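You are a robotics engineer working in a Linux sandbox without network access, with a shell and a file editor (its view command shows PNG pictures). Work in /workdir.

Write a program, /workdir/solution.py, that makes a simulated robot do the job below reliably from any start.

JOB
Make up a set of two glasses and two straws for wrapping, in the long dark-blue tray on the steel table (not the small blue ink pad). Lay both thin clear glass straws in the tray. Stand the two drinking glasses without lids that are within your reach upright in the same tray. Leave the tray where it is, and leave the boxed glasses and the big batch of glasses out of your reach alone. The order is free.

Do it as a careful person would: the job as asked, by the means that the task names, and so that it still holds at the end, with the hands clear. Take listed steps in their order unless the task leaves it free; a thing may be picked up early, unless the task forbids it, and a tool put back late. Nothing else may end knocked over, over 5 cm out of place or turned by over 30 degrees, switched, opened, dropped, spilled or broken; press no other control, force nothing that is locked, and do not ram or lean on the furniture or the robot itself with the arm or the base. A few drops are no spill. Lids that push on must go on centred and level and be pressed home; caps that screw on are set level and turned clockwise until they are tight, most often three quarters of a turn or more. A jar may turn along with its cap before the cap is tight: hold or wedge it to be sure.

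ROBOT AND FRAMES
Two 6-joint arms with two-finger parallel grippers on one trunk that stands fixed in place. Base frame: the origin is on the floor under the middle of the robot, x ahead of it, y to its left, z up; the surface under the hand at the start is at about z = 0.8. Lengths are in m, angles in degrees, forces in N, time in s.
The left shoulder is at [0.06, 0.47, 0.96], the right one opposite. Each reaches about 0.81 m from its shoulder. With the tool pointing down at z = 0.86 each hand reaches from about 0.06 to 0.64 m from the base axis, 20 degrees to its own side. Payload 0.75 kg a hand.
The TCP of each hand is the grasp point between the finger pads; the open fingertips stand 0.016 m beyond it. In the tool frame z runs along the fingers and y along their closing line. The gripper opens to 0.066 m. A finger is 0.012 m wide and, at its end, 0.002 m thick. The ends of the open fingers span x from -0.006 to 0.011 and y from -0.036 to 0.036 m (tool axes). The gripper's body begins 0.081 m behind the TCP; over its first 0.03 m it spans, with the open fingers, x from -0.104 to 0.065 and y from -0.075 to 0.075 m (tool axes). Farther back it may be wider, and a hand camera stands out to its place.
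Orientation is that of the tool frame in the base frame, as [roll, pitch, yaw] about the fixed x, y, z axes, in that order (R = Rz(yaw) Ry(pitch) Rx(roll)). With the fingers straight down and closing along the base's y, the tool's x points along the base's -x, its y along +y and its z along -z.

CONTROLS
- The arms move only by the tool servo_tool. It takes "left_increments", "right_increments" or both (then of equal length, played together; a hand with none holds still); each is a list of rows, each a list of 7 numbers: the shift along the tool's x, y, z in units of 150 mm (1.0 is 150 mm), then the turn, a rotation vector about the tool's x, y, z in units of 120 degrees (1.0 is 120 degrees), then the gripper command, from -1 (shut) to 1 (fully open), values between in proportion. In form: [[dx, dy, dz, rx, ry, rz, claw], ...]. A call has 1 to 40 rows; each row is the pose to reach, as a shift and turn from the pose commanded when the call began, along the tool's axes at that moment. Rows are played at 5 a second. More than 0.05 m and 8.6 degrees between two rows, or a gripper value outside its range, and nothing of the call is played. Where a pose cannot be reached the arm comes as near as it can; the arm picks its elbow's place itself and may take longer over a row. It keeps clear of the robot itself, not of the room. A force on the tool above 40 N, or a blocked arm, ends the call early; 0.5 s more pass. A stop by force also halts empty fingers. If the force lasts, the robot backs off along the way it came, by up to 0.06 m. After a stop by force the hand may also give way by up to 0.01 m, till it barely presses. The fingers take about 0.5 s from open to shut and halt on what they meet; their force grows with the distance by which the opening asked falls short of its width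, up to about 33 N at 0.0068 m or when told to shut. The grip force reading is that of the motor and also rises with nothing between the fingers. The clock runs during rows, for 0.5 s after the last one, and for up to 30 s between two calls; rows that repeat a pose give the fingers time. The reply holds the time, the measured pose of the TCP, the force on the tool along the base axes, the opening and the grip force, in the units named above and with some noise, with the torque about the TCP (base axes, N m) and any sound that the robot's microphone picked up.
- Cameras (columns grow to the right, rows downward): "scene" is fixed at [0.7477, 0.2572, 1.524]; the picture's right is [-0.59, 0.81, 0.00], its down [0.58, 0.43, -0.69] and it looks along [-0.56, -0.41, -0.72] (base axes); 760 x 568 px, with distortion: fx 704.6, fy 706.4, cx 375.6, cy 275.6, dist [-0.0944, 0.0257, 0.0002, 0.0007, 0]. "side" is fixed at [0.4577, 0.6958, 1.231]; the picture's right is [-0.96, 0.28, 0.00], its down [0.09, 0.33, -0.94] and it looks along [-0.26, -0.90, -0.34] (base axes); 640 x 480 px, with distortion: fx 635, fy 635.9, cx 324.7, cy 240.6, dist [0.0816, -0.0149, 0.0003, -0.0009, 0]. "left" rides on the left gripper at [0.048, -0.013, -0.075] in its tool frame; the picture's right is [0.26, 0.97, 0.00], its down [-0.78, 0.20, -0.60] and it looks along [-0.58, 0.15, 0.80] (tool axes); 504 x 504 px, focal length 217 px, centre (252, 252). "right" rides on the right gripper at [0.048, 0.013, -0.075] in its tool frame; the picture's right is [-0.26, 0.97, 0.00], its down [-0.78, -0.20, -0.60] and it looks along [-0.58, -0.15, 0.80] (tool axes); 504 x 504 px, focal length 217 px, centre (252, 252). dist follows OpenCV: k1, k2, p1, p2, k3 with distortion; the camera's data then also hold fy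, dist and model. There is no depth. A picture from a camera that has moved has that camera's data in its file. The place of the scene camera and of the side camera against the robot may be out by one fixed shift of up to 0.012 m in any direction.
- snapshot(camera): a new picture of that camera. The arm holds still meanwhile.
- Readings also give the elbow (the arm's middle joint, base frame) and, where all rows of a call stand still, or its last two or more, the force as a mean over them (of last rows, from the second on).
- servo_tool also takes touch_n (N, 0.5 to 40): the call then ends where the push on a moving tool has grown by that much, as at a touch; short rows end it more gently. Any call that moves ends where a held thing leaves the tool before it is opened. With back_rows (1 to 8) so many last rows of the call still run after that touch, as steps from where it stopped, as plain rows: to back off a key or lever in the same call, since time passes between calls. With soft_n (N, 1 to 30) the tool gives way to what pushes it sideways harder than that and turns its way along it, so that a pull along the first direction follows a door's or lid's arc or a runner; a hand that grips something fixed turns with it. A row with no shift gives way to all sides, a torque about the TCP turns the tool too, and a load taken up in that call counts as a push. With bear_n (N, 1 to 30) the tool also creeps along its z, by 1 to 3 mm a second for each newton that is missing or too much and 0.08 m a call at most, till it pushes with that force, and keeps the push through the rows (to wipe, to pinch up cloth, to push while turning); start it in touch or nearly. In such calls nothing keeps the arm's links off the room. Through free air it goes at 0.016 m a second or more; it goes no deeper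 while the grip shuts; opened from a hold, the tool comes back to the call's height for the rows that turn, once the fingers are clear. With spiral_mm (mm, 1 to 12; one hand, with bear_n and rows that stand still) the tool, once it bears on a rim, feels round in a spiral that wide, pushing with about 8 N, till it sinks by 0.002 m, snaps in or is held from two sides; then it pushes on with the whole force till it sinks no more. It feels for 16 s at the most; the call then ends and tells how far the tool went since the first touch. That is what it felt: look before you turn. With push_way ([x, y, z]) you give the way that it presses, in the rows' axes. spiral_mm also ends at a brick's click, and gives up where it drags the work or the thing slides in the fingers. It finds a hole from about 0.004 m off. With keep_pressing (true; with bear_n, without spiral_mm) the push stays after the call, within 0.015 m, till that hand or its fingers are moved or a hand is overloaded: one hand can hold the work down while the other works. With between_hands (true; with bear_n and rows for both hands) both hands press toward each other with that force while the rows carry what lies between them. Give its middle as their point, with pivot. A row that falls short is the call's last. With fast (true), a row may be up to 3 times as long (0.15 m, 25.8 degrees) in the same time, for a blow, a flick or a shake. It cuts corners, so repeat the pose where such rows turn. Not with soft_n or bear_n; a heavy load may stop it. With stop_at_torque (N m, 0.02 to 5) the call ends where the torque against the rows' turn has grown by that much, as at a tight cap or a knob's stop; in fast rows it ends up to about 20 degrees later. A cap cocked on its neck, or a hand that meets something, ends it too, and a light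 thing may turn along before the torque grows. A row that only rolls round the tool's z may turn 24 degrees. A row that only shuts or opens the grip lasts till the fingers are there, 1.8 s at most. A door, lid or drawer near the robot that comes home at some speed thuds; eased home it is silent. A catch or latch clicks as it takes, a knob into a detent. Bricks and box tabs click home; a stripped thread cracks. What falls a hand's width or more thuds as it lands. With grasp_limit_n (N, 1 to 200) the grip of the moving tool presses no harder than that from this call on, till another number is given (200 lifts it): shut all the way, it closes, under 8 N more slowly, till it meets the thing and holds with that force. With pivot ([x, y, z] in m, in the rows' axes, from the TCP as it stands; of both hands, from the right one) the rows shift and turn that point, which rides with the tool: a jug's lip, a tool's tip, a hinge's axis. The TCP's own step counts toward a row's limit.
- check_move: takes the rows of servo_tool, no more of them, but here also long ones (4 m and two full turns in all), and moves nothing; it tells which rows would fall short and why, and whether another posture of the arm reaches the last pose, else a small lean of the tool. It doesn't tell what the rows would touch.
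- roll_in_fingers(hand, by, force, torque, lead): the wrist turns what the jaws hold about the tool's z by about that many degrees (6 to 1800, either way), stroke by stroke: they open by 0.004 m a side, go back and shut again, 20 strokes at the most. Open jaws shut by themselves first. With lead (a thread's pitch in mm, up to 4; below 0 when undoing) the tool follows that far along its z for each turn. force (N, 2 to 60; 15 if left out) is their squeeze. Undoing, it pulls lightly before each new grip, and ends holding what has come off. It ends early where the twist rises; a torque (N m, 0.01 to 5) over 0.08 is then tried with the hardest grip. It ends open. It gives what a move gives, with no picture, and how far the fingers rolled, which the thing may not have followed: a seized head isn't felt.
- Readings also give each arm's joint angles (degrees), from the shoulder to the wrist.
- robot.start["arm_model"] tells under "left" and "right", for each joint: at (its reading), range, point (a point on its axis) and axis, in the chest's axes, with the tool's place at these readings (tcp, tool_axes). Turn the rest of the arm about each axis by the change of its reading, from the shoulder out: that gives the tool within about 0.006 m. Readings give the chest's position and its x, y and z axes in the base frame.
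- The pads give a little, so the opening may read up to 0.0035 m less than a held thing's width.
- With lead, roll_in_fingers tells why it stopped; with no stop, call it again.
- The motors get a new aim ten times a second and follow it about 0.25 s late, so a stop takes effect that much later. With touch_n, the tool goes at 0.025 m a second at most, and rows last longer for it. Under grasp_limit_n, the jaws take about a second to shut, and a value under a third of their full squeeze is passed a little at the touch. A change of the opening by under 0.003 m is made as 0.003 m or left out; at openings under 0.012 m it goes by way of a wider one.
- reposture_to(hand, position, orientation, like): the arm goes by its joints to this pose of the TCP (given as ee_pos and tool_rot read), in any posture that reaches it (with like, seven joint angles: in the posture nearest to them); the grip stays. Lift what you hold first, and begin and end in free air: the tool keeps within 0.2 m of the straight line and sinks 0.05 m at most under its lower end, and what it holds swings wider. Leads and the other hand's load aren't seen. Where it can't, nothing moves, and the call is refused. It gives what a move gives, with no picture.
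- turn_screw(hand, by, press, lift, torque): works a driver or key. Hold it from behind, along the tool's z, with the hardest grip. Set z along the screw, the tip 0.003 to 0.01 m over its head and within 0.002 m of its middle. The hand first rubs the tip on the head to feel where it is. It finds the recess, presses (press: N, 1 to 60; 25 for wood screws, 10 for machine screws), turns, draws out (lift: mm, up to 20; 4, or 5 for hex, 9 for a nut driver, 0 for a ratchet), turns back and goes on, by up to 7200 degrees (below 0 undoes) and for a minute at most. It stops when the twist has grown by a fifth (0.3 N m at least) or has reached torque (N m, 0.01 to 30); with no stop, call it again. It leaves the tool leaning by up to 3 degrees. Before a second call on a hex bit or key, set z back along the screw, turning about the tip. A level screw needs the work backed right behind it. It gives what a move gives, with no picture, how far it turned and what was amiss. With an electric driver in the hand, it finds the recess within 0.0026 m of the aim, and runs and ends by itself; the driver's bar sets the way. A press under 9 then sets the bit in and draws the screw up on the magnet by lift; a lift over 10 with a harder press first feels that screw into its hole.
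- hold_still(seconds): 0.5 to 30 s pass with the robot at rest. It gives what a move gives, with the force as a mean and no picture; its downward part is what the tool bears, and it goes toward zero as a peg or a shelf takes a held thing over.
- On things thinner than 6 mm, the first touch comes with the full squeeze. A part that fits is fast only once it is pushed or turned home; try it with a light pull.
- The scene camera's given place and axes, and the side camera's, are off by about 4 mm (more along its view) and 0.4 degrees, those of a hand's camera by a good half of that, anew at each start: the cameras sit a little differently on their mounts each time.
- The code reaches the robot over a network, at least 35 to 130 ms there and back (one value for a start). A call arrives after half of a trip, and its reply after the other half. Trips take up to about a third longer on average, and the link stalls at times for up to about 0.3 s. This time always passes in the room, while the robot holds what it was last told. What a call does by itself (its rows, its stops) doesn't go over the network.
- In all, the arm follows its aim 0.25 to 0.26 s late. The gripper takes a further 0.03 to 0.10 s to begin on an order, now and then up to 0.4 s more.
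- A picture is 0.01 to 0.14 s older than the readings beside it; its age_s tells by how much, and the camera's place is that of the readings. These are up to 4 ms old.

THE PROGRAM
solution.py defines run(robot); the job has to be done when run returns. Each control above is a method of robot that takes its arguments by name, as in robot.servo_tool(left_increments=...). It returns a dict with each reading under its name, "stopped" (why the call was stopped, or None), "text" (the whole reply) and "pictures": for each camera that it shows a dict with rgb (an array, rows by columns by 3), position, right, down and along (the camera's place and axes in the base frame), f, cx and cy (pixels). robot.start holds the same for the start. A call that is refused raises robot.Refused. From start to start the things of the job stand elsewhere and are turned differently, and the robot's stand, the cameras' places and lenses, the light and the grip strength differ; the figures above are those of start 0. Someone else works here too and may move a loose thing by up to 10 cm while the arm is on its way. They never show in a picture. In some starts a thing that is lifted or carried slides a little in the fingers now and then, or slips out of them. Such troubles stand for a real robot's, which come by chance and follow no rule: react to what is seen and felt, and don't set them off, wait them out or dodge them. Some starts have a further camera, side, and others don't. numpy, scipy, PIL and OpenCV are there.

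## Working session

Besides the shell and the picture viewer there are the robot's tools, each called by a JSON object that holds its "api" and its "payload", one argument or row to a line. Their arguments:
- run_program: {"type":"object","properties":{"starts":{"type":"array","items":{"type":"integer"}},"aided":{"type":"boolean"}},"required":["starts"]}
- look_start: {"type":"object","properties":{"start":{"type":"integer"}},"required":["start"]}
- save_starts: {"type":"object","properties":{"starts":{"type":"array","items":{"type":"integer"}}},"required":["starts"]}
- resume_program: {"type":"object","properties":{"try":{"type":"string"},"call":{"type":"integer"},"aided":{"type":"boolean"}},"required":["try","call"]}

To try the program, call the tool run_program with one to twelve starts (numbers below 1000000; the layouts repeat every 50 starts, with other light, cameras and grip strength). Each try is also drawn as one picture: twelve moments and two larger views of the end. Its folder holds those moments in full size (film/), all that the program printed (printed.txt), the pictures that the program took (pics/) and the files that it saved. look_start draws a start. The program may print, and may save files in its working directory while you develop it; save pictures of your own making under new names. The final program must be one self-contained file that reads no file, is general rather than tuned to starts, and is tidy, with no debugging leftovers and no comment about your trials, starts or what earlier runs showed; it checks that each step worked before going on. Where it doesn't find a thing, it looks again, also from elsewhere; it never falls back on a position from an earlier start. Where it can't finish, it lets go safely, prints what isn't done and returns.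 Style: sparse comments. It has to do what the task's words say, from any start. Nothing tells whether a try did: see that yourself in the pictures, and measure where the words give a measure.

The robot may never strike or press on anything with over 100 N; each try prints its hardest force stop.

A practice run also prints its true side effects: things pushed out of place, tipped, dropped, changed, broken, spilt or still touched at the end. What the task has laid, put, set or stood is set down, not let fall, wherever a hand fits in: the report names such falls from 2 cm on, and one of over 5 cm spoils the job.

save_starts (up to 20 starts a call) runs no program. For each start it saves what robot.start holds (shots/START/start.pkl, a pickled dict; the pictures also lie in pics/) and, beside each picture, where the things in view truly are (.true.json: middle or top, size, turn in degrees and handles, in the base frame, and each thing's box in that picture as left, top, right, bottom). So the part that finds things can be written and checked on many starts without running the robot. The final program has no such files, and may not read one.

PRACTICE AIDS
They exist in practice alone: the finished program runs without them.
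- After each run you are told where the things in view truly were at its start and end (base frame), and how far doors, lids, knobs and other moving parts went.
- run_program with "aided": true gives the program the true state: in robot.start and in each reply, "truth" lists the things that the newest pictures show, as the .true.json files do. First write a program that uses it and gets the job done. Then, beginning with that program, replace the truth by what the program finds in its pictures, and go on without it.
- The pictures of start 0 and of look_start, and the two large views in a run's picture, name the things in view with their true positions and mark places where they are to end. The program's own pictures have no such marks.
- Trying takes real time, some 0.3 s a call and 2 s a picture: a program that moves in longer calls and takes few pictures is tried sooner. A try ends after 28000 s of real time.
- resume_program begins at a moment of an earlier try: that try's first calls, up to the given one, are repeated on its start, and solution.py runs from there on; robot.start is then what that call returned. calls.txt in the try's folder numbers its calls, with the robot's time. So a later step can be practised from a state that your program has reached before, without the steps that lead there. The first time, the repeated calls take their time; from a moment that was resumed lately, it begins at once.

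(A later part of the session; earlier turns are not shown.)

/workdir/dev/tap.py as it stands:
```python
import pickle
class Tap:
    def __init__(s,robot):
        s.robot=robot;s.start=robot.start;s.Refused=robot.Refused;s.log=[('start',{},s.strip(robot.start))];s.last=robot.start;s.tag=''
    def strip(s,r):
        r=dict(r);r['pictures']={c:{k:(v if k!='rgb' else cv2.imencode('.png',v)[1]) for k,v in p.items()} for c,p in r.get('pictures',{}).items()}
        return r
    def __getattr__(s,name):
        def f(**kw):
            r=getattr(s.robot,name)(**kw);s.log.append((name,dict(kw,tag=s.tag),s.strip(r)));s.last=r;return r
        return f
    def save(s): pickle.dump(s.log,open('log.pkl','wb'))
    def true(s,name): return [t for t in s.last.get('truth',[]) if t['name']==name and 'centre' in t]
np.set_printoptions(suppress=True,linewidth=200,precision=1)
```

```bash
cd /workdir/dev && cat build.sh && sh build.sh final && wc /workdir/solution.py && sed -n 1,330p /workdir/solution.py
```

```text
cd /workdir/dev
if [ "$1" = final ]; then cat ../src/[a-y]_*.py > ../solution.py; else cat ../src/[a-y]_*.py tap.py probe.py $1 > ../solution.py; fi
python -m py_compile ../solution.py && wc -l ../solution.py
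1597 ../solution.py
 1597  8851 75021 /workdir/solution.py
"""Lays two glass straws in the blue tray and stands two glasses between them."""
import contextlib
import itertools
from collections import namedtuple
from functools import cached_property

import cv2
import numpy as np
from scipy.spatial.transform import Rotation

HANDS = ("left", "right")
UP = np.array([0.0, 0.0, 1.0])
TABLE = 0.8
FLOOR = TABLE + 0.004
TRAY_HALF, TRAY_INNER, TRAY_TOP = np.array([0.1195, 0.0595]), np.array([0.114, 0.054]), 0.022
TRAY_HEIGHT, TRAY_CORNER, TRAY_DRAFT = 0.02, 0.008, 0.0025
STRAW_HALF, STRAW_R = 0.1, 0.004
GLASS_R, RIM_R, RIM_BEAD, GLASS_HEIGHT = 0.0355, 0.0325, 0.0012, 0.147
FULL_OPENING = 0.066


# ---------------------------------------------------------------- geometry

def unit(v):
    return v / np.maximum(np.linalg.norm(v, axis=-1, keepdims=True), 1e-12)


def heading(angle):
    return np.array([np.cos(angle), np.sin(angle), 0.0])


def rot_x(a):
    return np.array([[1, 0, 0], [0, np.cos(a), -np.sin(a)], [0, np.sin(a), np.cos(a)]])


def rot_y(a):
    return np.array([[np.cos(a), 0, np.sin(a)], [0, 1, 0], [-np.sin(a), 0, np.cos(a)]])


def rot_z(a):
    return np.array([[np.cos(a), -np.sin(a), 0], [np.sin(a), np.cos(a), 0], [0, 0, 1]])


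def rotation(vector):
    return cv2.Rodrigues(np.array(vector, float))[0]


def wrap(angle, period=2 * np.pi):
    return (angle + period / 2) % period - period / 2


def pose(position, R=np.eye(3)):
    T = np.eye(4)
    T[:3, :3], T[:3, 3] = R, position
    return T


def nudge(x):
    return pose(x[:3], rotation(x[3:]))


def carried(T, points):
    return points @ T[:3, :3].T + T[:3, 3]


def within(T, points):
    return (points - T[:3, 3]) @ T[:3, :3]


def shifted(T, by):
    return pose(T[:3, 3] + by, T[:3, :3])


def flat_pose(x, y, yaw, z=0.0):
    return pose([x, y, z], rot_z(yaw))


def yaw_of(T):
    return np.arctan2(T[1, 0], T[0, 0])


def tilt(axis):
    return np.arccos(np.clip(axis[2], -1, 1))


def leaning(axis):
    """The least turn that takes the vertical to this axis."""
    return rotation(unit(np.cross(UP, axis)) * tilt(axis))


def pointing_down(yaw, pitch=0.0, roll=0.0):
    """Tool axes with the camera facing yaw; pitch leans the fingers that way, roll to its left."""
    return rot_z(yaw) @ rot_x(roll) @ rot_y(np.pi - pitch)


def read_pose(reply, hand):
    R = Rotation.from_euler("xyz", reply[hand + "_tool_rot"], degrees=True).as_matrix()
    return pose(reply[hand + "_ee_pos"], R)


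def camera_pose(picture):
    u, _, v = np.linalg.svd(np.array([picture["right"], picture["down"], picture["along"]], float).T)
    return pose(picture["position"], u @ v)


class Chain:
    """One arm: base turn, shoulder, elbow and a spherical wrist."""

    def __init__(self, start, hand):
        model = start["arm_model"][hand]
        shoulder, elbow, wrist = np.array(model["point"])[[1, 3, 5]]
        self.shoulder = shoulder + start["chest position"]
        self.upper = np.linalg.norm(elbow - shoulder)
        self.fore = np.linalg.norm(wrist - elbow)
        self.hand = np.linalg.norm(model["tcp"] - wrist)

    def links(self, q):
        """Points on the joints' axes, the axes and the tool's pose."""
        base = rot_z(q[0])
        fore = base @ rot_y(q[1] + q[2])
        elbow = self.shoulder + self.upper * (base @ rot_y(q[1]))[:, 2]
        wrist = elbow + self.fore * fore[:, 2]
        fork = fore @ rot_z(q[3])
        tool = fork @ rot_y(q[4]) @ rot_z(q[5])
        points = np.array([self.shoulder, self.shoulder, elbow, wrist, wrist, wrist])
        axes = np.array([UP, base[:, 1], base[:, 1], fore[:, 2], fork[:, 1], tool[:, 2]])
        return points, axes, pose(wrist + self.hand * tool[:, 2], tool)

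    def tool(self, q):
        return self.links(q)[2]

    def joints(self, T):
        """Joint angles for a tool pose; out of reach, the elbow comes out straight."""
        w = T[:3, 3] - self.hand * T[:3, 2] - self.shoulder
        bend = np.arccos(np.clip((w @ w - self.upper ** 2 - self.fore ** 2) / (2 * self.upper * self.fore), -1, 1))
        turn = np.arctan2(w[1], w[0])
        lean = np.arctan2(np.hypot(w[0], w[1]), w[2])
        lean -= np.arctan2(self.fore * np.sin(bend), self.upper + self.fore * np.cos(bend))
        R = (rot_z(turn) @ rot_y(lean + bend)).T @ T[:3, :3]
        return np.array([turn, lean, bend, np.arctan2(R[1, 2], R[0, 2]),
                         np.arccos(np.clip(R[2, 2], -1, 1)), np.arctan2(R[2, 1], -R[2, 0])])


# ---------------------------------------------------------------- pictures

# One finger as boxes (x from, x to, thickness, z) whose hull hides part of the hand camera's picture.
FINGER = ((-0.003, 0.013, 0.004, 0.018), (-0.006, 0.023, 0.026, -0.026), (-0.014, 0.026, 0.05, -0.075))


def finger_corners(side, opening):
    return np.array([[x, side * (opening / 2 + y), z]
                     for x0, x1, thick, z in FINGER for x in (x0, x1) for y in (-0.002, thick)])


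def smooth(image, sigma):
    return cv2.GaussianBlur(image, (0, 0), sigma)


def gradient(image):
    return (cv2.Sobel(image, -1, 1, 0) + 1j * cv2.Sobel(image, -1, 0, 1)) / 8


def ridge_filter(angle, length=4.5):
    y, x = np.mgrid[-11:12, -11:12]
    along, across = x * np.cos(angle) + y * np.sin(angle), y * np.cos(angle) - x * np.sin(angle)
    window = np.exp(-0.5 * (along / length) ** 2 - 0.5 * across ** 2)
    kernel = window * (np.average(across ** 2, weights=window) - across ** 2)
    return (kernel / np.linalg.norm(kernel)).astype(np.float32)


def channels(z):
    return np.stack([z.real, z.imag], -1).astype(np.float32)


class View:
    """A picture with its lens. T is the best estimate of the camera's pose; casts gathers its colour cast."""

    def __init__(self, name, picture, casts):
        self.name = name
        self.given = self.T = camera_pose(picture)
        self.focal = np.array([picture["f"], picture.get("fy", picture["f"])])
        self.centre = np.array([picture["cx"], picture["cy"]]) - 0.5
        self.dist = picture.get("dist")
        self.rgb = rgb = np.asarray(picture["rgb"])[..., :3].astype(np.float32)
        self.grey = rgb.mean(2)
        soft = smooth(rgb, 0.8) + 8
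        self.blue = np.log(soft[..., 2] / soft[..., 0])
        plain = (self.grey > 60) & (self.grey < 240)
        if plain.any():
            casts.append(np.median(self.blue[plain]))
        self.blue -= np.median(casts or [0.0])
        green = np.log(soft[..., 1] / soft[..., 0])
        self.tray_colour = (self.blue > 0.3) & (green > 0.33 * self.blue) & (green < 0.95 * self.blue)
        self.clear = np.ones(self.grey.shape, np.uint8)
        self.clear[:3] = self.clear[-3:] = self.clear[:, :3] = self.clear[:, -3:] = 0

    @property
    def eye(self):
        return self.T[:3, 3]

    def noise(self, energy):
        plain = (self.clear > 0) & (self.grey > 35) & (self.grey < 225)
        return float(np.median(energy[plain])) + 0.05 if plain.any() else 1.0

    @cached_property
    def lines(self):
        """Fine lines, as vectors at twice their normals' angles; steps and grain count little."""
        detail = self.grey - cv2.medianBlur(self.grey.astype(np.uint8), 7)
        angles = np.arange(12) * np.pi / 12
        power = np.stack([cv2.filter2D(detail, -1, ridge_filter(a)) ** 2 for a in angles], -1)
        steps = smooth(np.abs(gradient(smooth(self.grey, 2) - smooth(self.grey, 5))) ** 2, 2)
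        total = smooth(power.sum(-1), 1.2) + 1.5 * self.noise(power.sum(-1)) + 150 * steps
        return smooth(power @ channels(-np.exp(2j * angles)), 1.2) / total[..., None]

    @cached_property
    def edges(self):
        """Edges of any contrast, in the same form."""
        slope = gradient(smooth(self.grey, 0.7))
        energy = np.abs(slope) ** 2
        scale = (smooth(energy, 2.5) + 4 * self.noise(energy)) * np.sqrt(1 + energy / smooth(energy + 1e-3, 2.5))
        return channels(slope * slope / scale) * self.clear[..., None]

    def project(self, points, T=None):
        T = self.T if T is None else T
        c = within(T, points)
        xy = c[..., :2] / np.maximum(c[..., 2:], 1e-3)
        if self.dist is not None:
            k1, k2, p1, p2, k3 = self.dist
            x, y = xy[..., 0], xy[..., 1]
            r = np.minimum(x * x + y * y, 1.0)
            xy = np.stack([x * k + 2 * p1 * x * y + p2 * (r + 2 * x * x),
                           y * k + 2 * p2 * x * y + p1 * (r + 2 * y * y)], -1)
        return np.clip(xy * self.focal + self.centre, -2e4, 2e4)

    def hide(self, corners, T=None, margin=0):
        hull = cv2.convexHull(self.project(corners, T).round().astype(np.int32))
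        cv2.fillConvexPoly(self.clear, hull, 0)
        cv2.polylines(self.clear, [hull], True, 0, 1 + 2 * margin)

    def sees(self, uv):
        return sample(self.clear, uv) > 0

    def across(self, points, tangents):
        """Pixels of the points of an edge and the edge's normals in the picture."""
        uv = self.project(points)
        t = unit(self.project(points + 1e-4 * tangents) - uv)
        return uv, np.stack([-t[..., 1], t[..., 0]], -1)

    def slopes(self, points, normals):
        """Pixels along the normals per metre that the points move."""
        steps = self.project(points[:, None] + 1e-5 * np.eye(3)) - self.project(points)[:, None]
        return np.einsum("nij,nj->ni", steps, normals) * 1e5


def sample(image, uv):
    flat = uv.reshape(-1, 2).astype(np.float32)
    width = 1024
    grid = np.zeros((len(flat) // width + 1, width, 2), np.float32)
    grid.reshape(-1, 2)[:len(flat)] = flat
    values = cv2.remap(image, grid, None, cv2.INTER_LINEAR)
    return values.reshape((-1,) + image.shape[2:])[:len(flat)].reshape(uv.shape[:-1] + image.shape[2:])


def sample_complex(image, uv):
    return sample(image, uv) @ np.array([1, 1j], np.complex64)


def strongest_step(view, image, uv, normals, reach):
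    """Where the image rises most steeply along each normal: the pixel, and the rise there."""
    steps = np.arange(-reach - 1, reach + 1.01, 0.5)
    along = np.stack([normals[:, 1], -normals[:, 0]], -1)
    line = uv[:, None] + steps[:, None] * normals[:, None]
    values = sum(sample(image, line + k * along[:, None]) for k in (-1.5, 0, 1.5)) / 3
    seen = view.sees(line)
    rise = (values[:, 4:] - values[:, :-4]) * (seen[:, 4:] & seen[:, :-4])
    best = np.clip(rise.argmax(1), 1, rise.shape[1] - 2)
    rows = np.arange(len(uv))
    a, b, c = (rise[rows, best + k] for k in (-1, 0, 1))
    peak = (b >= a) & (b >= c) & (a != 0) & (c != 0) & seen[:, len(steps) // 2]
    offset = steps[best + 2] + 0.25 * np.clip((a - c) / np.minimum(a - 2 * b + c, -1e-6), -1, 1)
    return uv + offset[:, None] * normals, b * peak


# ---------------------------------------------------------------- the tray

def beyond_tray(tray, points):
    """How far points are outside the tray's inner wall; below zero inside."""
    return (np.abs(within(tray, points)[..., :2]) - TRAY_INNER).max(-1)


def tray_outline(eye):
    """Points of the tray's silhouette from an eye, all in the tray's frame, with outward normals."""
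    inner = TRAY_HALF - TRAY_CORNER
    points, normals = [], []
    for axis, side in itertools.product((0, 1), (-1, 1)):
        along = np.linspace(-1, 1, int(inner[1 - axis] / 0.003)) * inner[1 - axis]
        wall = np.zeros((len(along), 3))
        wall[:, 1 - axis] = along
        foot = TRAY_HALF[axis] - TRAY_DRAFT
        faces_eye = side * eye[axis] > foot + TRAY_DRAFT * eye[2] / TRAY_HEIGHT
        wall[:, axis] = side * (foot if faces_eye else TRAY_HALF[axis])
        wall[:, 2] = 0.0 if faces_eye else TRAY_HEIGHT
        points.append(wall)
        normals.append(np.tile(side * np.eye(3)[axis], (len(along), 1)))
    return np.concatenate(points), np.concatenate(normals)


def tray_edges(view, tray, reach):
    """Matches the tray's outline in a view: points in the tray's frame, pixels, normals."""
    local, outward = tray_outline(within(tray, view.eye))
    points, outward = carried(tray, local), outward @ tray[:3, :3].T
    uv, normals = view.across(points, np.cross(outward, UP))
    normals *= np.sign(np.sum((view.project(points + 1e-3 * outward) - uv) * normals, 1))[:, None]
    found, rise = strongest_step(view, -view.blue, uv, normals, reach)
    good = (rise > 0.1) & (sample(view.blue, found - 2.5 * normals) > 0.25)
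    sharp, rise = strongest_step(view, view.rgb[..., 0], found, normals, 1.5)
    found[rise > 8] = sharp[rise > 8]
    return local[good], found[good], normals[good]


def hide_walls(view, tray, near_only=False):
    """Masks the tray's walls, which hide some of its floor and whose rims look much like straws."""
    for axis, side in itertools.product((0, 1), (-1, 1)):
        if near_only and side * within(tray, view.eye)[axis] < TRAY_HALF[axis]:
            continue
        marks = np.linspace(-1, 1, 7) * TRAY_HALF[1 - axis]
        for ends in zip(marks, marks[1:]):
            wall = np.array([[side * (TRAY_HALF[axis] - inset), end, z] for end in ends
                             for inset, z in ((0.002, 0), (0, TRAY_TOP), (0.003, TRAY_TOP))])
```

```bash
sed -n 330,760p /workdir/solution.py
```

```text
                             for inset, z in ((0.002, 0), (0, TRAY_TOP), (0.003, TRAY_TOP))])
            wall = carried(tray, wall[:, [axis, 1 - axis, 2]])
            if within(view.T, wall)[:, 2].min() > 0.02:
                view.hide(wall, margin=2)


def ground_grid(step, x_range=(0.12, 0.72), y_range=(-0.45, 0.55)):
    x, y = np.meshgrid(np.arange(*x_range, step), np.arange(*y_range, step), indexing="ij")
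    return np.stack([x, y, np.full(x.shape, TABLE)], -1)


def find_tray(views):
    """Rough pose of the tray-sized patch of tray colour, or None."""
    step = 0.005
    grid = ground_grid(step) + [0, 0, TRAY_HEIGHT / 2]
    votes, looks = 0.0, 0.3
    for view in views:
        uv = view.project(grid)
        seen = view.sees(uv)
        votes, looks = votes + seen * sample(view.tray_colour.astype(np.float32), uv), looks + seen
    share = (votes / looks).astype(np.float32)
    offsets = np.stack(np.meshgrid(*[np.arange(-34, 35) * step] * 2, indexing="ij"), -1)
    best = (0.12, None)
    for yaw in np.radians(np.arange(0, 180, 3)):
        outside = (np.abs(offsets @ rot_z(yaw)[:2, :2]) - TRAY_HALF).max(-1)
        inside, ring = outside < 0.002, (outside > 0.004) & (outside < 0.03)
        score = cv2.filter2D(share, -1, inside / inside.sum() - 0.5 * ring / ring.sum(), borderType=cv2.BORDER_CONSTANT)
        if score.max() > best[0]:
            best = (score.max(), flat_pose(*grid.reshape(-1, 3)[score.argmax(), :2], yaw, TABLE))
    return best[1]


def edge_rows(view, points, found, normals):
    """Misses in pixels and their slopes against a shift and turn (about the origin) of the points."""
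    slopes = view.slopes(points, normals)
    return np.sum((view.project(points) - found) * normals, 1), np.c_[slopes, np.cross(points, slopes)]


def twists(points, axes):
    return np.c_[np.cross(points, axes), axes].T


def frame_twists(T):
    """Base-frame twists of small shifts along and turns about a frame's own axes."""
    return np.c_[np.r_[T[:3, :3], np.zeros((3, 3))], twists(T[:3, 3], T[:3, :3].T)]


# ---------------------------------------------------------------- calibration

JOINT_SPREAD = np.radians([1.2, 0.7, 0.7, 3.5, 2.0, 2.5])
MOUNT_SPREAD = np.r_[[0.002] * 3, np.radians([0.3] * 3)]
STAND_SPREAD = np.r_[[0.009] * 3, np.radians([0.5] * 3)]
VIEW_SPREAD = np.r_[[0.0004] * 3, np.radians([0.08] * 3)]
FAR_REACHES, NEAR_REACHES = (24, 20, 14, 9, 6, 4, 3, 3), (14, 9, 6, 4, 3)


class Rig:
    """What is known of the arms' joint offsets and of how the cameras sit."""

    def __init__(self, start):
        self.chain = {hand: Chain(start, hand) for hand in HANDS}
        self.mount = {hand: np.linalg.inv(read_pose(start, hand)) @ camera_pose(start["pictures"][hand])
                      for hand in HANDS}
        self.offset = {hand: np.zeros(6) for hand in HANDS}
        self.slip = {name: np.zeros(6) for name in start["pictures"]}
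        self.casts = {name: [] for name in start["pictures"]}

    def view(self, name, picture, opening=FULL_OPENING):
        view = View(name, picture, self.casts[name])
        if name in HANDS:
            view.q = self.chain[name].joints(view.given @ np.linalg.inv(self.mount[name]))
            for side in (-1, 1):
                view.hide(finger_corners(side, opening), self.mount[name])
        self.place(view)
        return view

    def camera_on(self, hand):
        return self.mount[hand] @ nudge(self.slip[hand])

    def place(self, view):
        if view.name in HANDS:
            view.tool = self.chain[view.name].tool(view.q + self.offset[view.name])
            view.T = view.tool @ self.camera_on(view.name)
        else:
            view.T = view.given @ nudge(self.slip[view.name])

    def fit(self, views, rough, reaches=FAR_REACHES, learn=False):
        """Fits the tray, and with learn the rig, to the tray's outline; gives it and the share that agrees."""
        names = list(self.slip)
        known = np.array([*self.offset.values(), *self.slip.values()]) * (not learn)
        doubt = [JOINT_SPREAD] * 2 + [MOUNT_SPREAD if name in HANDS else STAND_SPREAD for name in names]
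        spread = np.r_[0.03, 0.03, 0.3, np.ravel(doubt) * (1 if learn else 1e-6),
                       np.tile(VIEW_SPREAD * (1 if learn else 2), len(views))]
        x = np.zeros(len(spread))
        blocks, columns = x[3:].reshape(-1, 6), np.arange(3, len(x)).reshape(-1, 6)

        def apply():
            self.offset = dict(zip(HANDS, known[:2] + blocks[:2]))
            self.slip = dict(zip(names, known[2:] + blocks[2:len(known)]))
            for view, own in zip(views, blocks[-len(views):]):
                self.place(view)
                view.T = view.T @ nudge(own)
            return rough @ flat_pose(*x[:3])

        tray = apply()
        for reach in reaches:
            matches = [tray_edges(view, tray, reach) for view in views]
            for _ in range(3):
                H, g = np.diag(spread ** -2.0), x / spread ** 2
                agreed = 0
                for view, own, (local, found, normals) in zip(views, columns[-len(views):], matches):
                    miss, rows = edge_rows(view, carried(tray, local), found, normals)
                    agreed += np.sum(np.abs(miss) < 1.2)
                    used = [np.arange(3), columns[2 + names.index(view.name)], own]
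                    moves = [frame_twists(tray)[:, [0, 1, 5]], -frame_twists(view.T), -frame_twists(view.T)]
                    if view.name in HANDS:
                        points, axes, _ = self.chain[view.name].links(view.q + self.offset[view.name])
                        used.append(columns[HANDS.index(view.name)])
                        moves.append(-twists(points, axes))
                    used, J = np.concatenate(used), rows @ np.hstack(moves)
                    weight = (3 / reach) ** 2 / (1 + (miss / (reach / 4)) ** 2) ** 2
                    H[np.ix_(used, used)] += J.T @ (J * weight[:, None])
                    g[used] += J.T @ (weight * miss)
                x -= np.linalg.solve(H, g)
                tray = apply()
        in_sight = sum(v.sees(v.project(carried(tray, tray_outline(within(tray, v.eye))[0]))).sum() for v in views)
        return tray, agreed / (in_sight + 5)


# ---------------------------------------------------------------- straws and glasses

def best_fit(score, candidates, rounds=6):
    """The best of the candidate rows, improved by ever closer trials around the leaders."""
    random = np.random.default_rng(0)
    for _ in range(rounds):
        values = np.concatenate([score(candidates[k:k + 3000]) for k in range(0, len(candidates), 3000)])
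        leaders = candidates[np.argsort(-values)[:24]]
        steps = random.normal(size=(400, len(leaders))) @ (leaders - leaders.mean(0)) / len(leaders) ** 0.5
        candidates = np.r_[leaders, leaders[random.integers(6, size=400)] + steps * random.uniform(0, 1, (400, 1))]
    return leaders[0], values.max()


def lattice(*axes):
    return np.stack(np.meshgrid(*axes, indexing="ij"), -1).reshape(-1, len(axes))


def around(centre, reach, count):
    return centre + np.random.default_rng(0).uniform(-1, 1, (count, len(reach))) * reach


class Chart:
    """The fine lines that several views show on a flat patch, on a grid in the patch's frame."""

    faint = 0.12

    def __init__(self, views, frame, half, step=0.0015):
        self.frame, self.half, self.step = frame, np.array(half), step
        x, y = np.meshgrid(*[np.arange(-h, h, step) for h in half])
        self.points = carried(frame, np.dstack([x, y, 0 * x]))
        self.gather(views)

    def gather(self, views):
        lines, weight, tint, grey, looks = 0, 0, 0, 0, 1e-3
        for view in views:
            uv = view.project(self.points)
            found, bright = sample_complex(view.lines, uv), sample(view.grey, uv)
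            normal = np.stack([np.cos(np.angle(found) / 2), np.sin(np.angle(found) / 2)], -1)
            down, right = (np.sum(np.gradient(uv, axis=k) * normal, -1) * (0.001 / self.step) for k in (0, 1))
            sharp = view.sees(uv) * (bright < 240) * np.minimum(np.hypot(right, down), 1)
            lines = lines - sharp * np.abs(found) * np.exp(2j * np.arctan2(down, right))
            weight, tint = weight + sharp, tint + sharp * sample(view.blue, uv)
            grey, looks = grey + view.sees(uv) * bright, looks + view.sees(uv)
        self.grey = grey / looks
        self.tint = smooth((tint / (weight + 1e-3)).astype(np.float32), 1.5)
        self.known = (weight / (weight + 0.3)).astype(np.float32)
        self.lines = channels(lines / (weight + 0.3))

    def ignore(self, mask):
        self.known[mask] = self.lines[mask] = 0

    @cached_property
    def busy(self):
        """Where stains, crumbs and opaque things change the brightness or the colour."""
        shade = np.abs(gradient(smooth(np.log(self.grey + 10), 1.2)))
        busy = (shade > 0.045) | (np.abs(gradient(self.tint)) > 0.007)
        return cv2.morphologyEx(busy.astype(np.uint8), cv2.MORPH_CLOSE, np.ones((9, 9), np.uint8)) > 0

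    def inside(self, frame, half):
        return (np.abs(within(frame, self.points)[..., :2]) < half).all(-1)

    def evidence(self, spots, directions):
        """How strongly lines run in these directions at these spots (both complex), and how well that is known."""
        uv = (channels(spots) + self.half) / self.step
        return (sample_complex(self.lines, uv) * np.conj(directions) ** 2).real, sample(self.known, uv)

    def straw_profile(self, rows, along, across):
        direction = np.exp(1j * rows[:, 2, None, None])
        spots = (rows[:, 0] + 1j * rows[:, 1])[:, None, None] + direction * (along[:, None] + 1j * np.array(across))
        return self.evidence(spots, direction)

    def straw(self, candidates, limits=np.inf):
        """The likeliest straw (x, y, angle): its pose, the strength of its lines and the share of it in sight."""
        along = np.arange(-0.1225, 0.125, 0.005)
        on = np.abs(along) < STRAW_HALF

        def excess(rows):
            lines, known = self.straw_profile(rows, along, (-0.003, 0, 0.003, -0.011, 0.011))
            return lines[..., :3].mean(-1) - np.maximum(lines[..., 3:], 0).mean(-1), known[..., 1]

        def score(rows):
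            lines, known = excess(rows)
            gain = np.minimum(lines, 0.5) - self.faint * known
            stray = np.sum((rows / limits) ** 2, 1) * 0.1 + 100 * (np.abs(rows) > limits).any(1)
            return gain[:, on].sum(1) - np.maximum(gain[:, ~on], 0).sum(1) - stray

        if len(candidates) > 3000:
            quick = np.concatenate([self.straw_profile(part, along[on][1::3], (0,))[0].sum((1, 2))
                                    for part in np.array_split(candidates, 20)])
            candidates = candidates[np.argsort(-quick)[:3000]]
        row, _ = best_fit(score, candidates)
        lines, known = (v[0, on] for v in excess(row[None]))
        return self.frame @ flat_pose(*row), lines.sum() / (known.sum() + 3), known.mean()

    def straws(self, count, candidates, limits=np.inf):
        found = []
        for _ in range(count):
            straw, strength, share = self.straw(candidates, limits)
            found.append((straw, strength * min(1, share / 0.5)))
            self.ignore(self.inside(straw, (STRAW_HALF + 0.005, 0.008)))
        return found

    def ring(self, candidates, radius):
        """The likeliest ring (x, y): its middle and the strength of its lines."""
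        spokes = np.exp(2j * np.pi * np.arange(36) / 36)

        def score(rows):
            lines, known = self.evidence((rows @ [1, 1j])[:, None] + radius * spokes, 1j * spokes)
            return lines.sum(1) / (known.sum(1) + 6)

        row, strength = best_fit(score, candidates, 3)
        return carried(self.frame, np.r_[row, 0]), strength


class FloorChart(Chart):
    """Against the tray's dark floor a straw is a pale band; the frame's x has to run roughly along it."""

    faint = 0.07

    def gather(self, views):
        across = np.ones((int(0.0155 / self.step), 1), np.uint8)
        pale, weight = 0, 0
        for view in views:
            uv = view.project(self.points)
            blue, red = smooth(sample(view.blue, uv), 0.7), smooth(np.log(sample(view.rgb[..., 0], uv) + 10), 0.7)
            floor = cv2.morphologyEx((blue > 0.2).astype(np.uint8), cv2.MORPH_CLOSE, across) * view.sees(uv)
            band = np.minimum(2 * cv2.morphologyEx(red, cv2.MORPH_TOPHAT, across),
                              3 * cv2.morphologyEx(blue, cv2.MORPH_BLACKHAT, across))
            pale, weight = pale + floor * np.clip(band - 0.05, 0, 0.5), weight + floor
        self.known = (weight / (weight + 0.1)).astype(np.float32)
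        self.lines = channels(cv2.blur(pale / (weight + 0.1), (5, 1)))


WORK_MIDDLE, WORK_HALF = (0.41, 0.04), (0.26, 0.36)


def work_chart(views, z):
    return Chart(views, flat_pose(*WORK_MIDDLE, 0, z), WORK_HALF)


def table_front(chart):
    rise = np.median(chart.grey[:, 6:] - chart.grey[:, :-6], 0)[:110]
    return chart.points[0, rise.argmax() + 3, 0]


def straw_line(straw, count=2):
    return carried(straw, np.outer(np.linspace(-STRAW_HALF, STRAW_HALF, count), [1, 0, 0]))


def lies_in(tray, straw):
    ends = straw_line(straw)
    return beyond_tray(tray, ends).max() < 0.005 and ends[:, 2].max() < FLOOR + 2 * STRAW_R


def resting(straw, tray):
    """How a straw at this place rests on the table, the tray's floor and its walls."""
    level, marks = flat_pose(*straw[:2, 3], yaw_of(straw)), np.linspace(-STRAW_HALF, STRAW_HALF, 80)
    beyond = beyond_tray(tray, straw_line(level, 80))
    heights = np.select([beyond < 0.001, beyond < 0.007], [FLOOR, TABLE + TRAY_TOP], TABLE) + STRAW_R
    slopes = (heights[40:] - heights[:40, None]) / (marks[40:] - marks[:40, None])
    middles = heights[:40, None] - slopes * marks[:40, None]
    return level @ pose(middles.max() * UP, rot_y(-np.arctan(slopes.flat[middles.argmax()])))


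def refit_straw(views, straw, reach, turn, kind=Chart):
    """A straw near a guess, in the guess's own plane: pose, strength and share in sight."""
    chart = kind(views, straw, (0.13 + reach[0], 0.02 + reach[1] + 0.1 * turn), 0.001)
    return chart.straw(around(0, (*reach, turn), 3000), (*reach, turn))


def straws_in_tray(views, tray):
    """The two likeliest straws on the tray's floor, with their strengths."""
    for view in views:
        hide_walls(view, tray, near_only=True)
    chart = FloorChart(views, shifted(tray, (FLOOR + STRAW_R - TABLE) * UP), TRAY_HALF + 0.02, 0.001)
    chart.ignore(~chart.inside(tray, TRAY_INNER))
    candidates = lattice(np.arange(-0.05, 0.051, 0.01), np.arange(-0.05, 0.051, 0.004), np.arange(-0.5, 0.51, 0.04))
    return chart.straws(2, candidates, (0.06, 0.06, 0.6))


def straws_at(views, tray, z, known):
    """The likeliest straws at one height, apart from those known."""
    chart = work_chart(views, z)
    chart.ignore((smooth(chart.busy.astype(np.float32), 1.5) > 0.15) & ~chart.inside(tray, TRAY_HALF + 0.01))
    chart.ignore(chart.points[..., 0] < table_front(chart) + 0.005)
    for straw in known:
        chart.ignore(chart.inside(straw, (STRAW_HALF + 0.005, 0.011)))
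    candidates = lattice(*[np.arange(-h + 0.04, h - 0.04, 0.005) for h in chart.half], np.radians(np.arange(0, 180, 4)))
    return chart.straws(2 - len(known), candidates)


def leaning_straw(views, tray, line):
    """The likeliest straw near a line that rests on the tray's wall, with its strength."""
    fits = [(line, 0)]
    for shift in np.arange(-0.1, 0.101, 0.025):
        guess = resting(line @ pose([shift, 0, 0]), tray)
        if guess[2, 3] > FLOOR + 2 * STRAW_R:
            fits.append(refit_straw(views, guess, (0.015, 0.008), 0.06)[:2])
    return max(fits, key=lambda fit: fit[1])


def find_glasses(chart, known):
    """Middles of the likeliest rims apart from those of known glasses, with their strengths."""
    candidates = lattice(*[np.arange(-h + 0.03, h - 0.03, 0.003) for h in chart.half])
    found = [(glass.rim, None) for glass in known]
    while len(found) < 2:
        for rim, _ in found:
            chart.ignore(np.linalg.norm(chart.points - rim, axis=-1) < GLASS_R + 0.004)
        found.append(chart.ring(candidates, RIM_R))
    return found[len(known):]


def edge_strength(field, uv, normals):
    return (sample_complex(field, uv) * (normals @ [1, -1j]) ** 2).real


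def glass_outline(rims, axes, eye):
    """For many glasses at once: points and tangents of the rim and of the outline, and how far that stands out."""
    rims, axes = rims[:, None], axes[:, None]
    off = eye - rims - np.sum((eye - rims) * axes, -1, keepdims=True) * axes
    near, far = unit(off), np.linalg.norm(off, axis=-1, keepdims=True)
    beside = np.cross(axes, near)

    def spoke(angle):
        return near * np.cos(angle) + beside * np.sin(angle)

    ring = spoke(np.linspace(-np.pi, np.pi, 60, endpoint=False)[:, None])
    grazing = np.arccos(np.minimum(GLASS_R / far, 1))
    foot = spoke(grazing * np.linspace(-1, 1, 12)[:, None])
    depths = np.tile(np.linspace(0.04, 0.135, 7), 2)[:, None]
    sides = spoke(grazing * np.repeat([-1, 1], 7)[:, None])
    body = rims + np.concatenate([GLASS_R * foot - (GLASS_HEIGHT - 0.004) * axes, GLASS_R * sides - depths * axes], 1)
    tangents = np.concatenate([np.cross(axes, foot), axes + 0 * sides], 1)
    distinct = np.clip(4 * far[:, 0, 0] / GLASS_R - 4.4, 0, 1)
    return (rims + RIM_R * ring, np.cross(axes, ring)), (body, tangents), distinct


def glass_scores(views, fields, rims, axes, bead):
    """For many glasses at once: how well the whole outline shows, and how well the rim does where it is in sight."""
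    ring_sum, body_sum, seen = 0, 0, 0
    for view, field in zip(views, fields):
        ring, body, distinct = glass_outline(rims, axes, view.eye)
        uv, normals = view.across(*ring)
        width = bead * view.focal[0] / np.linalg.norm(ring[0] - view.eye, axis=-1, keepdims=True)
        ring_sum += sum(edge_strength(field, uv + k * width * normals, normals) for k in (-1, 1)).mean(1) / 2
        seen += view.sees(uv).mean(1)
        body_sum += distinct * edge_strength(field, *view.across(*body)).mean(1)
    return (ring_sum + 0.5 * body_sum) / len(views), ring_sum / (seen + 0.1)


def fit_glass(views, rim, axis, reach, lean, faith=0.0):
    """The glass near a guess: the middle of its rim, its axis and the rim's strength. Faith favours the given axis."""
    tips = np.linalg.svd(axis[None])[2][1:]
    spread = np.r_[reach, lean, lean]

    def placed(rows):
        return rim + rows[:, :3], unit(axis + rows[:, 3:] @ tips)

    def score(rows):
        stray = 0.01 * np.sum((rows / spread) ** 2, 1) - faith * np.exp(-np.sum((rows[:, 3:] / 0.04) ** 2, 1))
        return glass_scores(views, fields, *placed(rows), bead)[0] - stray

    rows = np.r_[around(0, spread, 2500), around(0, spread / 4, 500)]
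    for blur, bead, shrink in ((5, 0, (0.003, 0.04)), (2, RIM_BEAD, (0.001, 0.025)), (0.6, RIM_BEAD, (0, 0))):
        fields = [smooth(view.edges, blur) for view in views]
        row, _ = best_fit(score, rows)
        rows = around(row, np.minimum(np.repeat(shrink, (3, 2)), spread), 1000)
    rims, axes = placed(row[None])
    return rims[0], axes[0], glass_scores(views, fields, rims, axes, RIM_BEAD)[1][0]
# ---------------------------------------------------------------- moving the arms

# For each joint: a constant part, and a part per metre that the wrist is out from the shoulder.
FRICTION = np.radians([[0.14, 0.25, 0.32, 0.16, 0.2, 0.16], [0.0, 1.8, 0.26, 0.0, 0.2, 0.0]])
SAG = np.radians([[0.0, 0.14, -0.25, 0.0, 0.0, 0.0], [0.0, -3.25, -0.36, 0.0, 0.0, 0.0]])
TRIM_LIMIT = np.radians([[1.2], [0.4]])
STRETCHED = np.radians(48)
ROW_UNITS = np.repeat([0.15, np.radians(120)], 3)


class Trouble(Exception):
    """A step did not work; the things have to be looked at afresh."""


def gap(T0, T1):
    """Distance and angle between two poses."""
    cosine = (np.sum(T0[:3, :3] * T1[:3, :3]) - 1) / 2
    return np.linalg.norm(T1[:3, 3] - T0[:3, 3]), np.arccos(np.clip(cosine, -1, 1))


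def step_between(T0, T1):
    """The shift and the turn from one pose to another, along the first one's axes."""
    step = np.linalg.inv(T0) @ T1
    return np.r_[step[:3, 3], Rotation.from_matrix(step[:3, :3]).as_rotvec()]


def posed(stance):
    return pose(stance[:3], pointing_down(*stance[3:]))


def along_path(stances, stride, turn, gently=False):
    """Poses along a path of stances, at most about a stride or a turn apart."""
    steps = np.diff(stances, axis=0)
```

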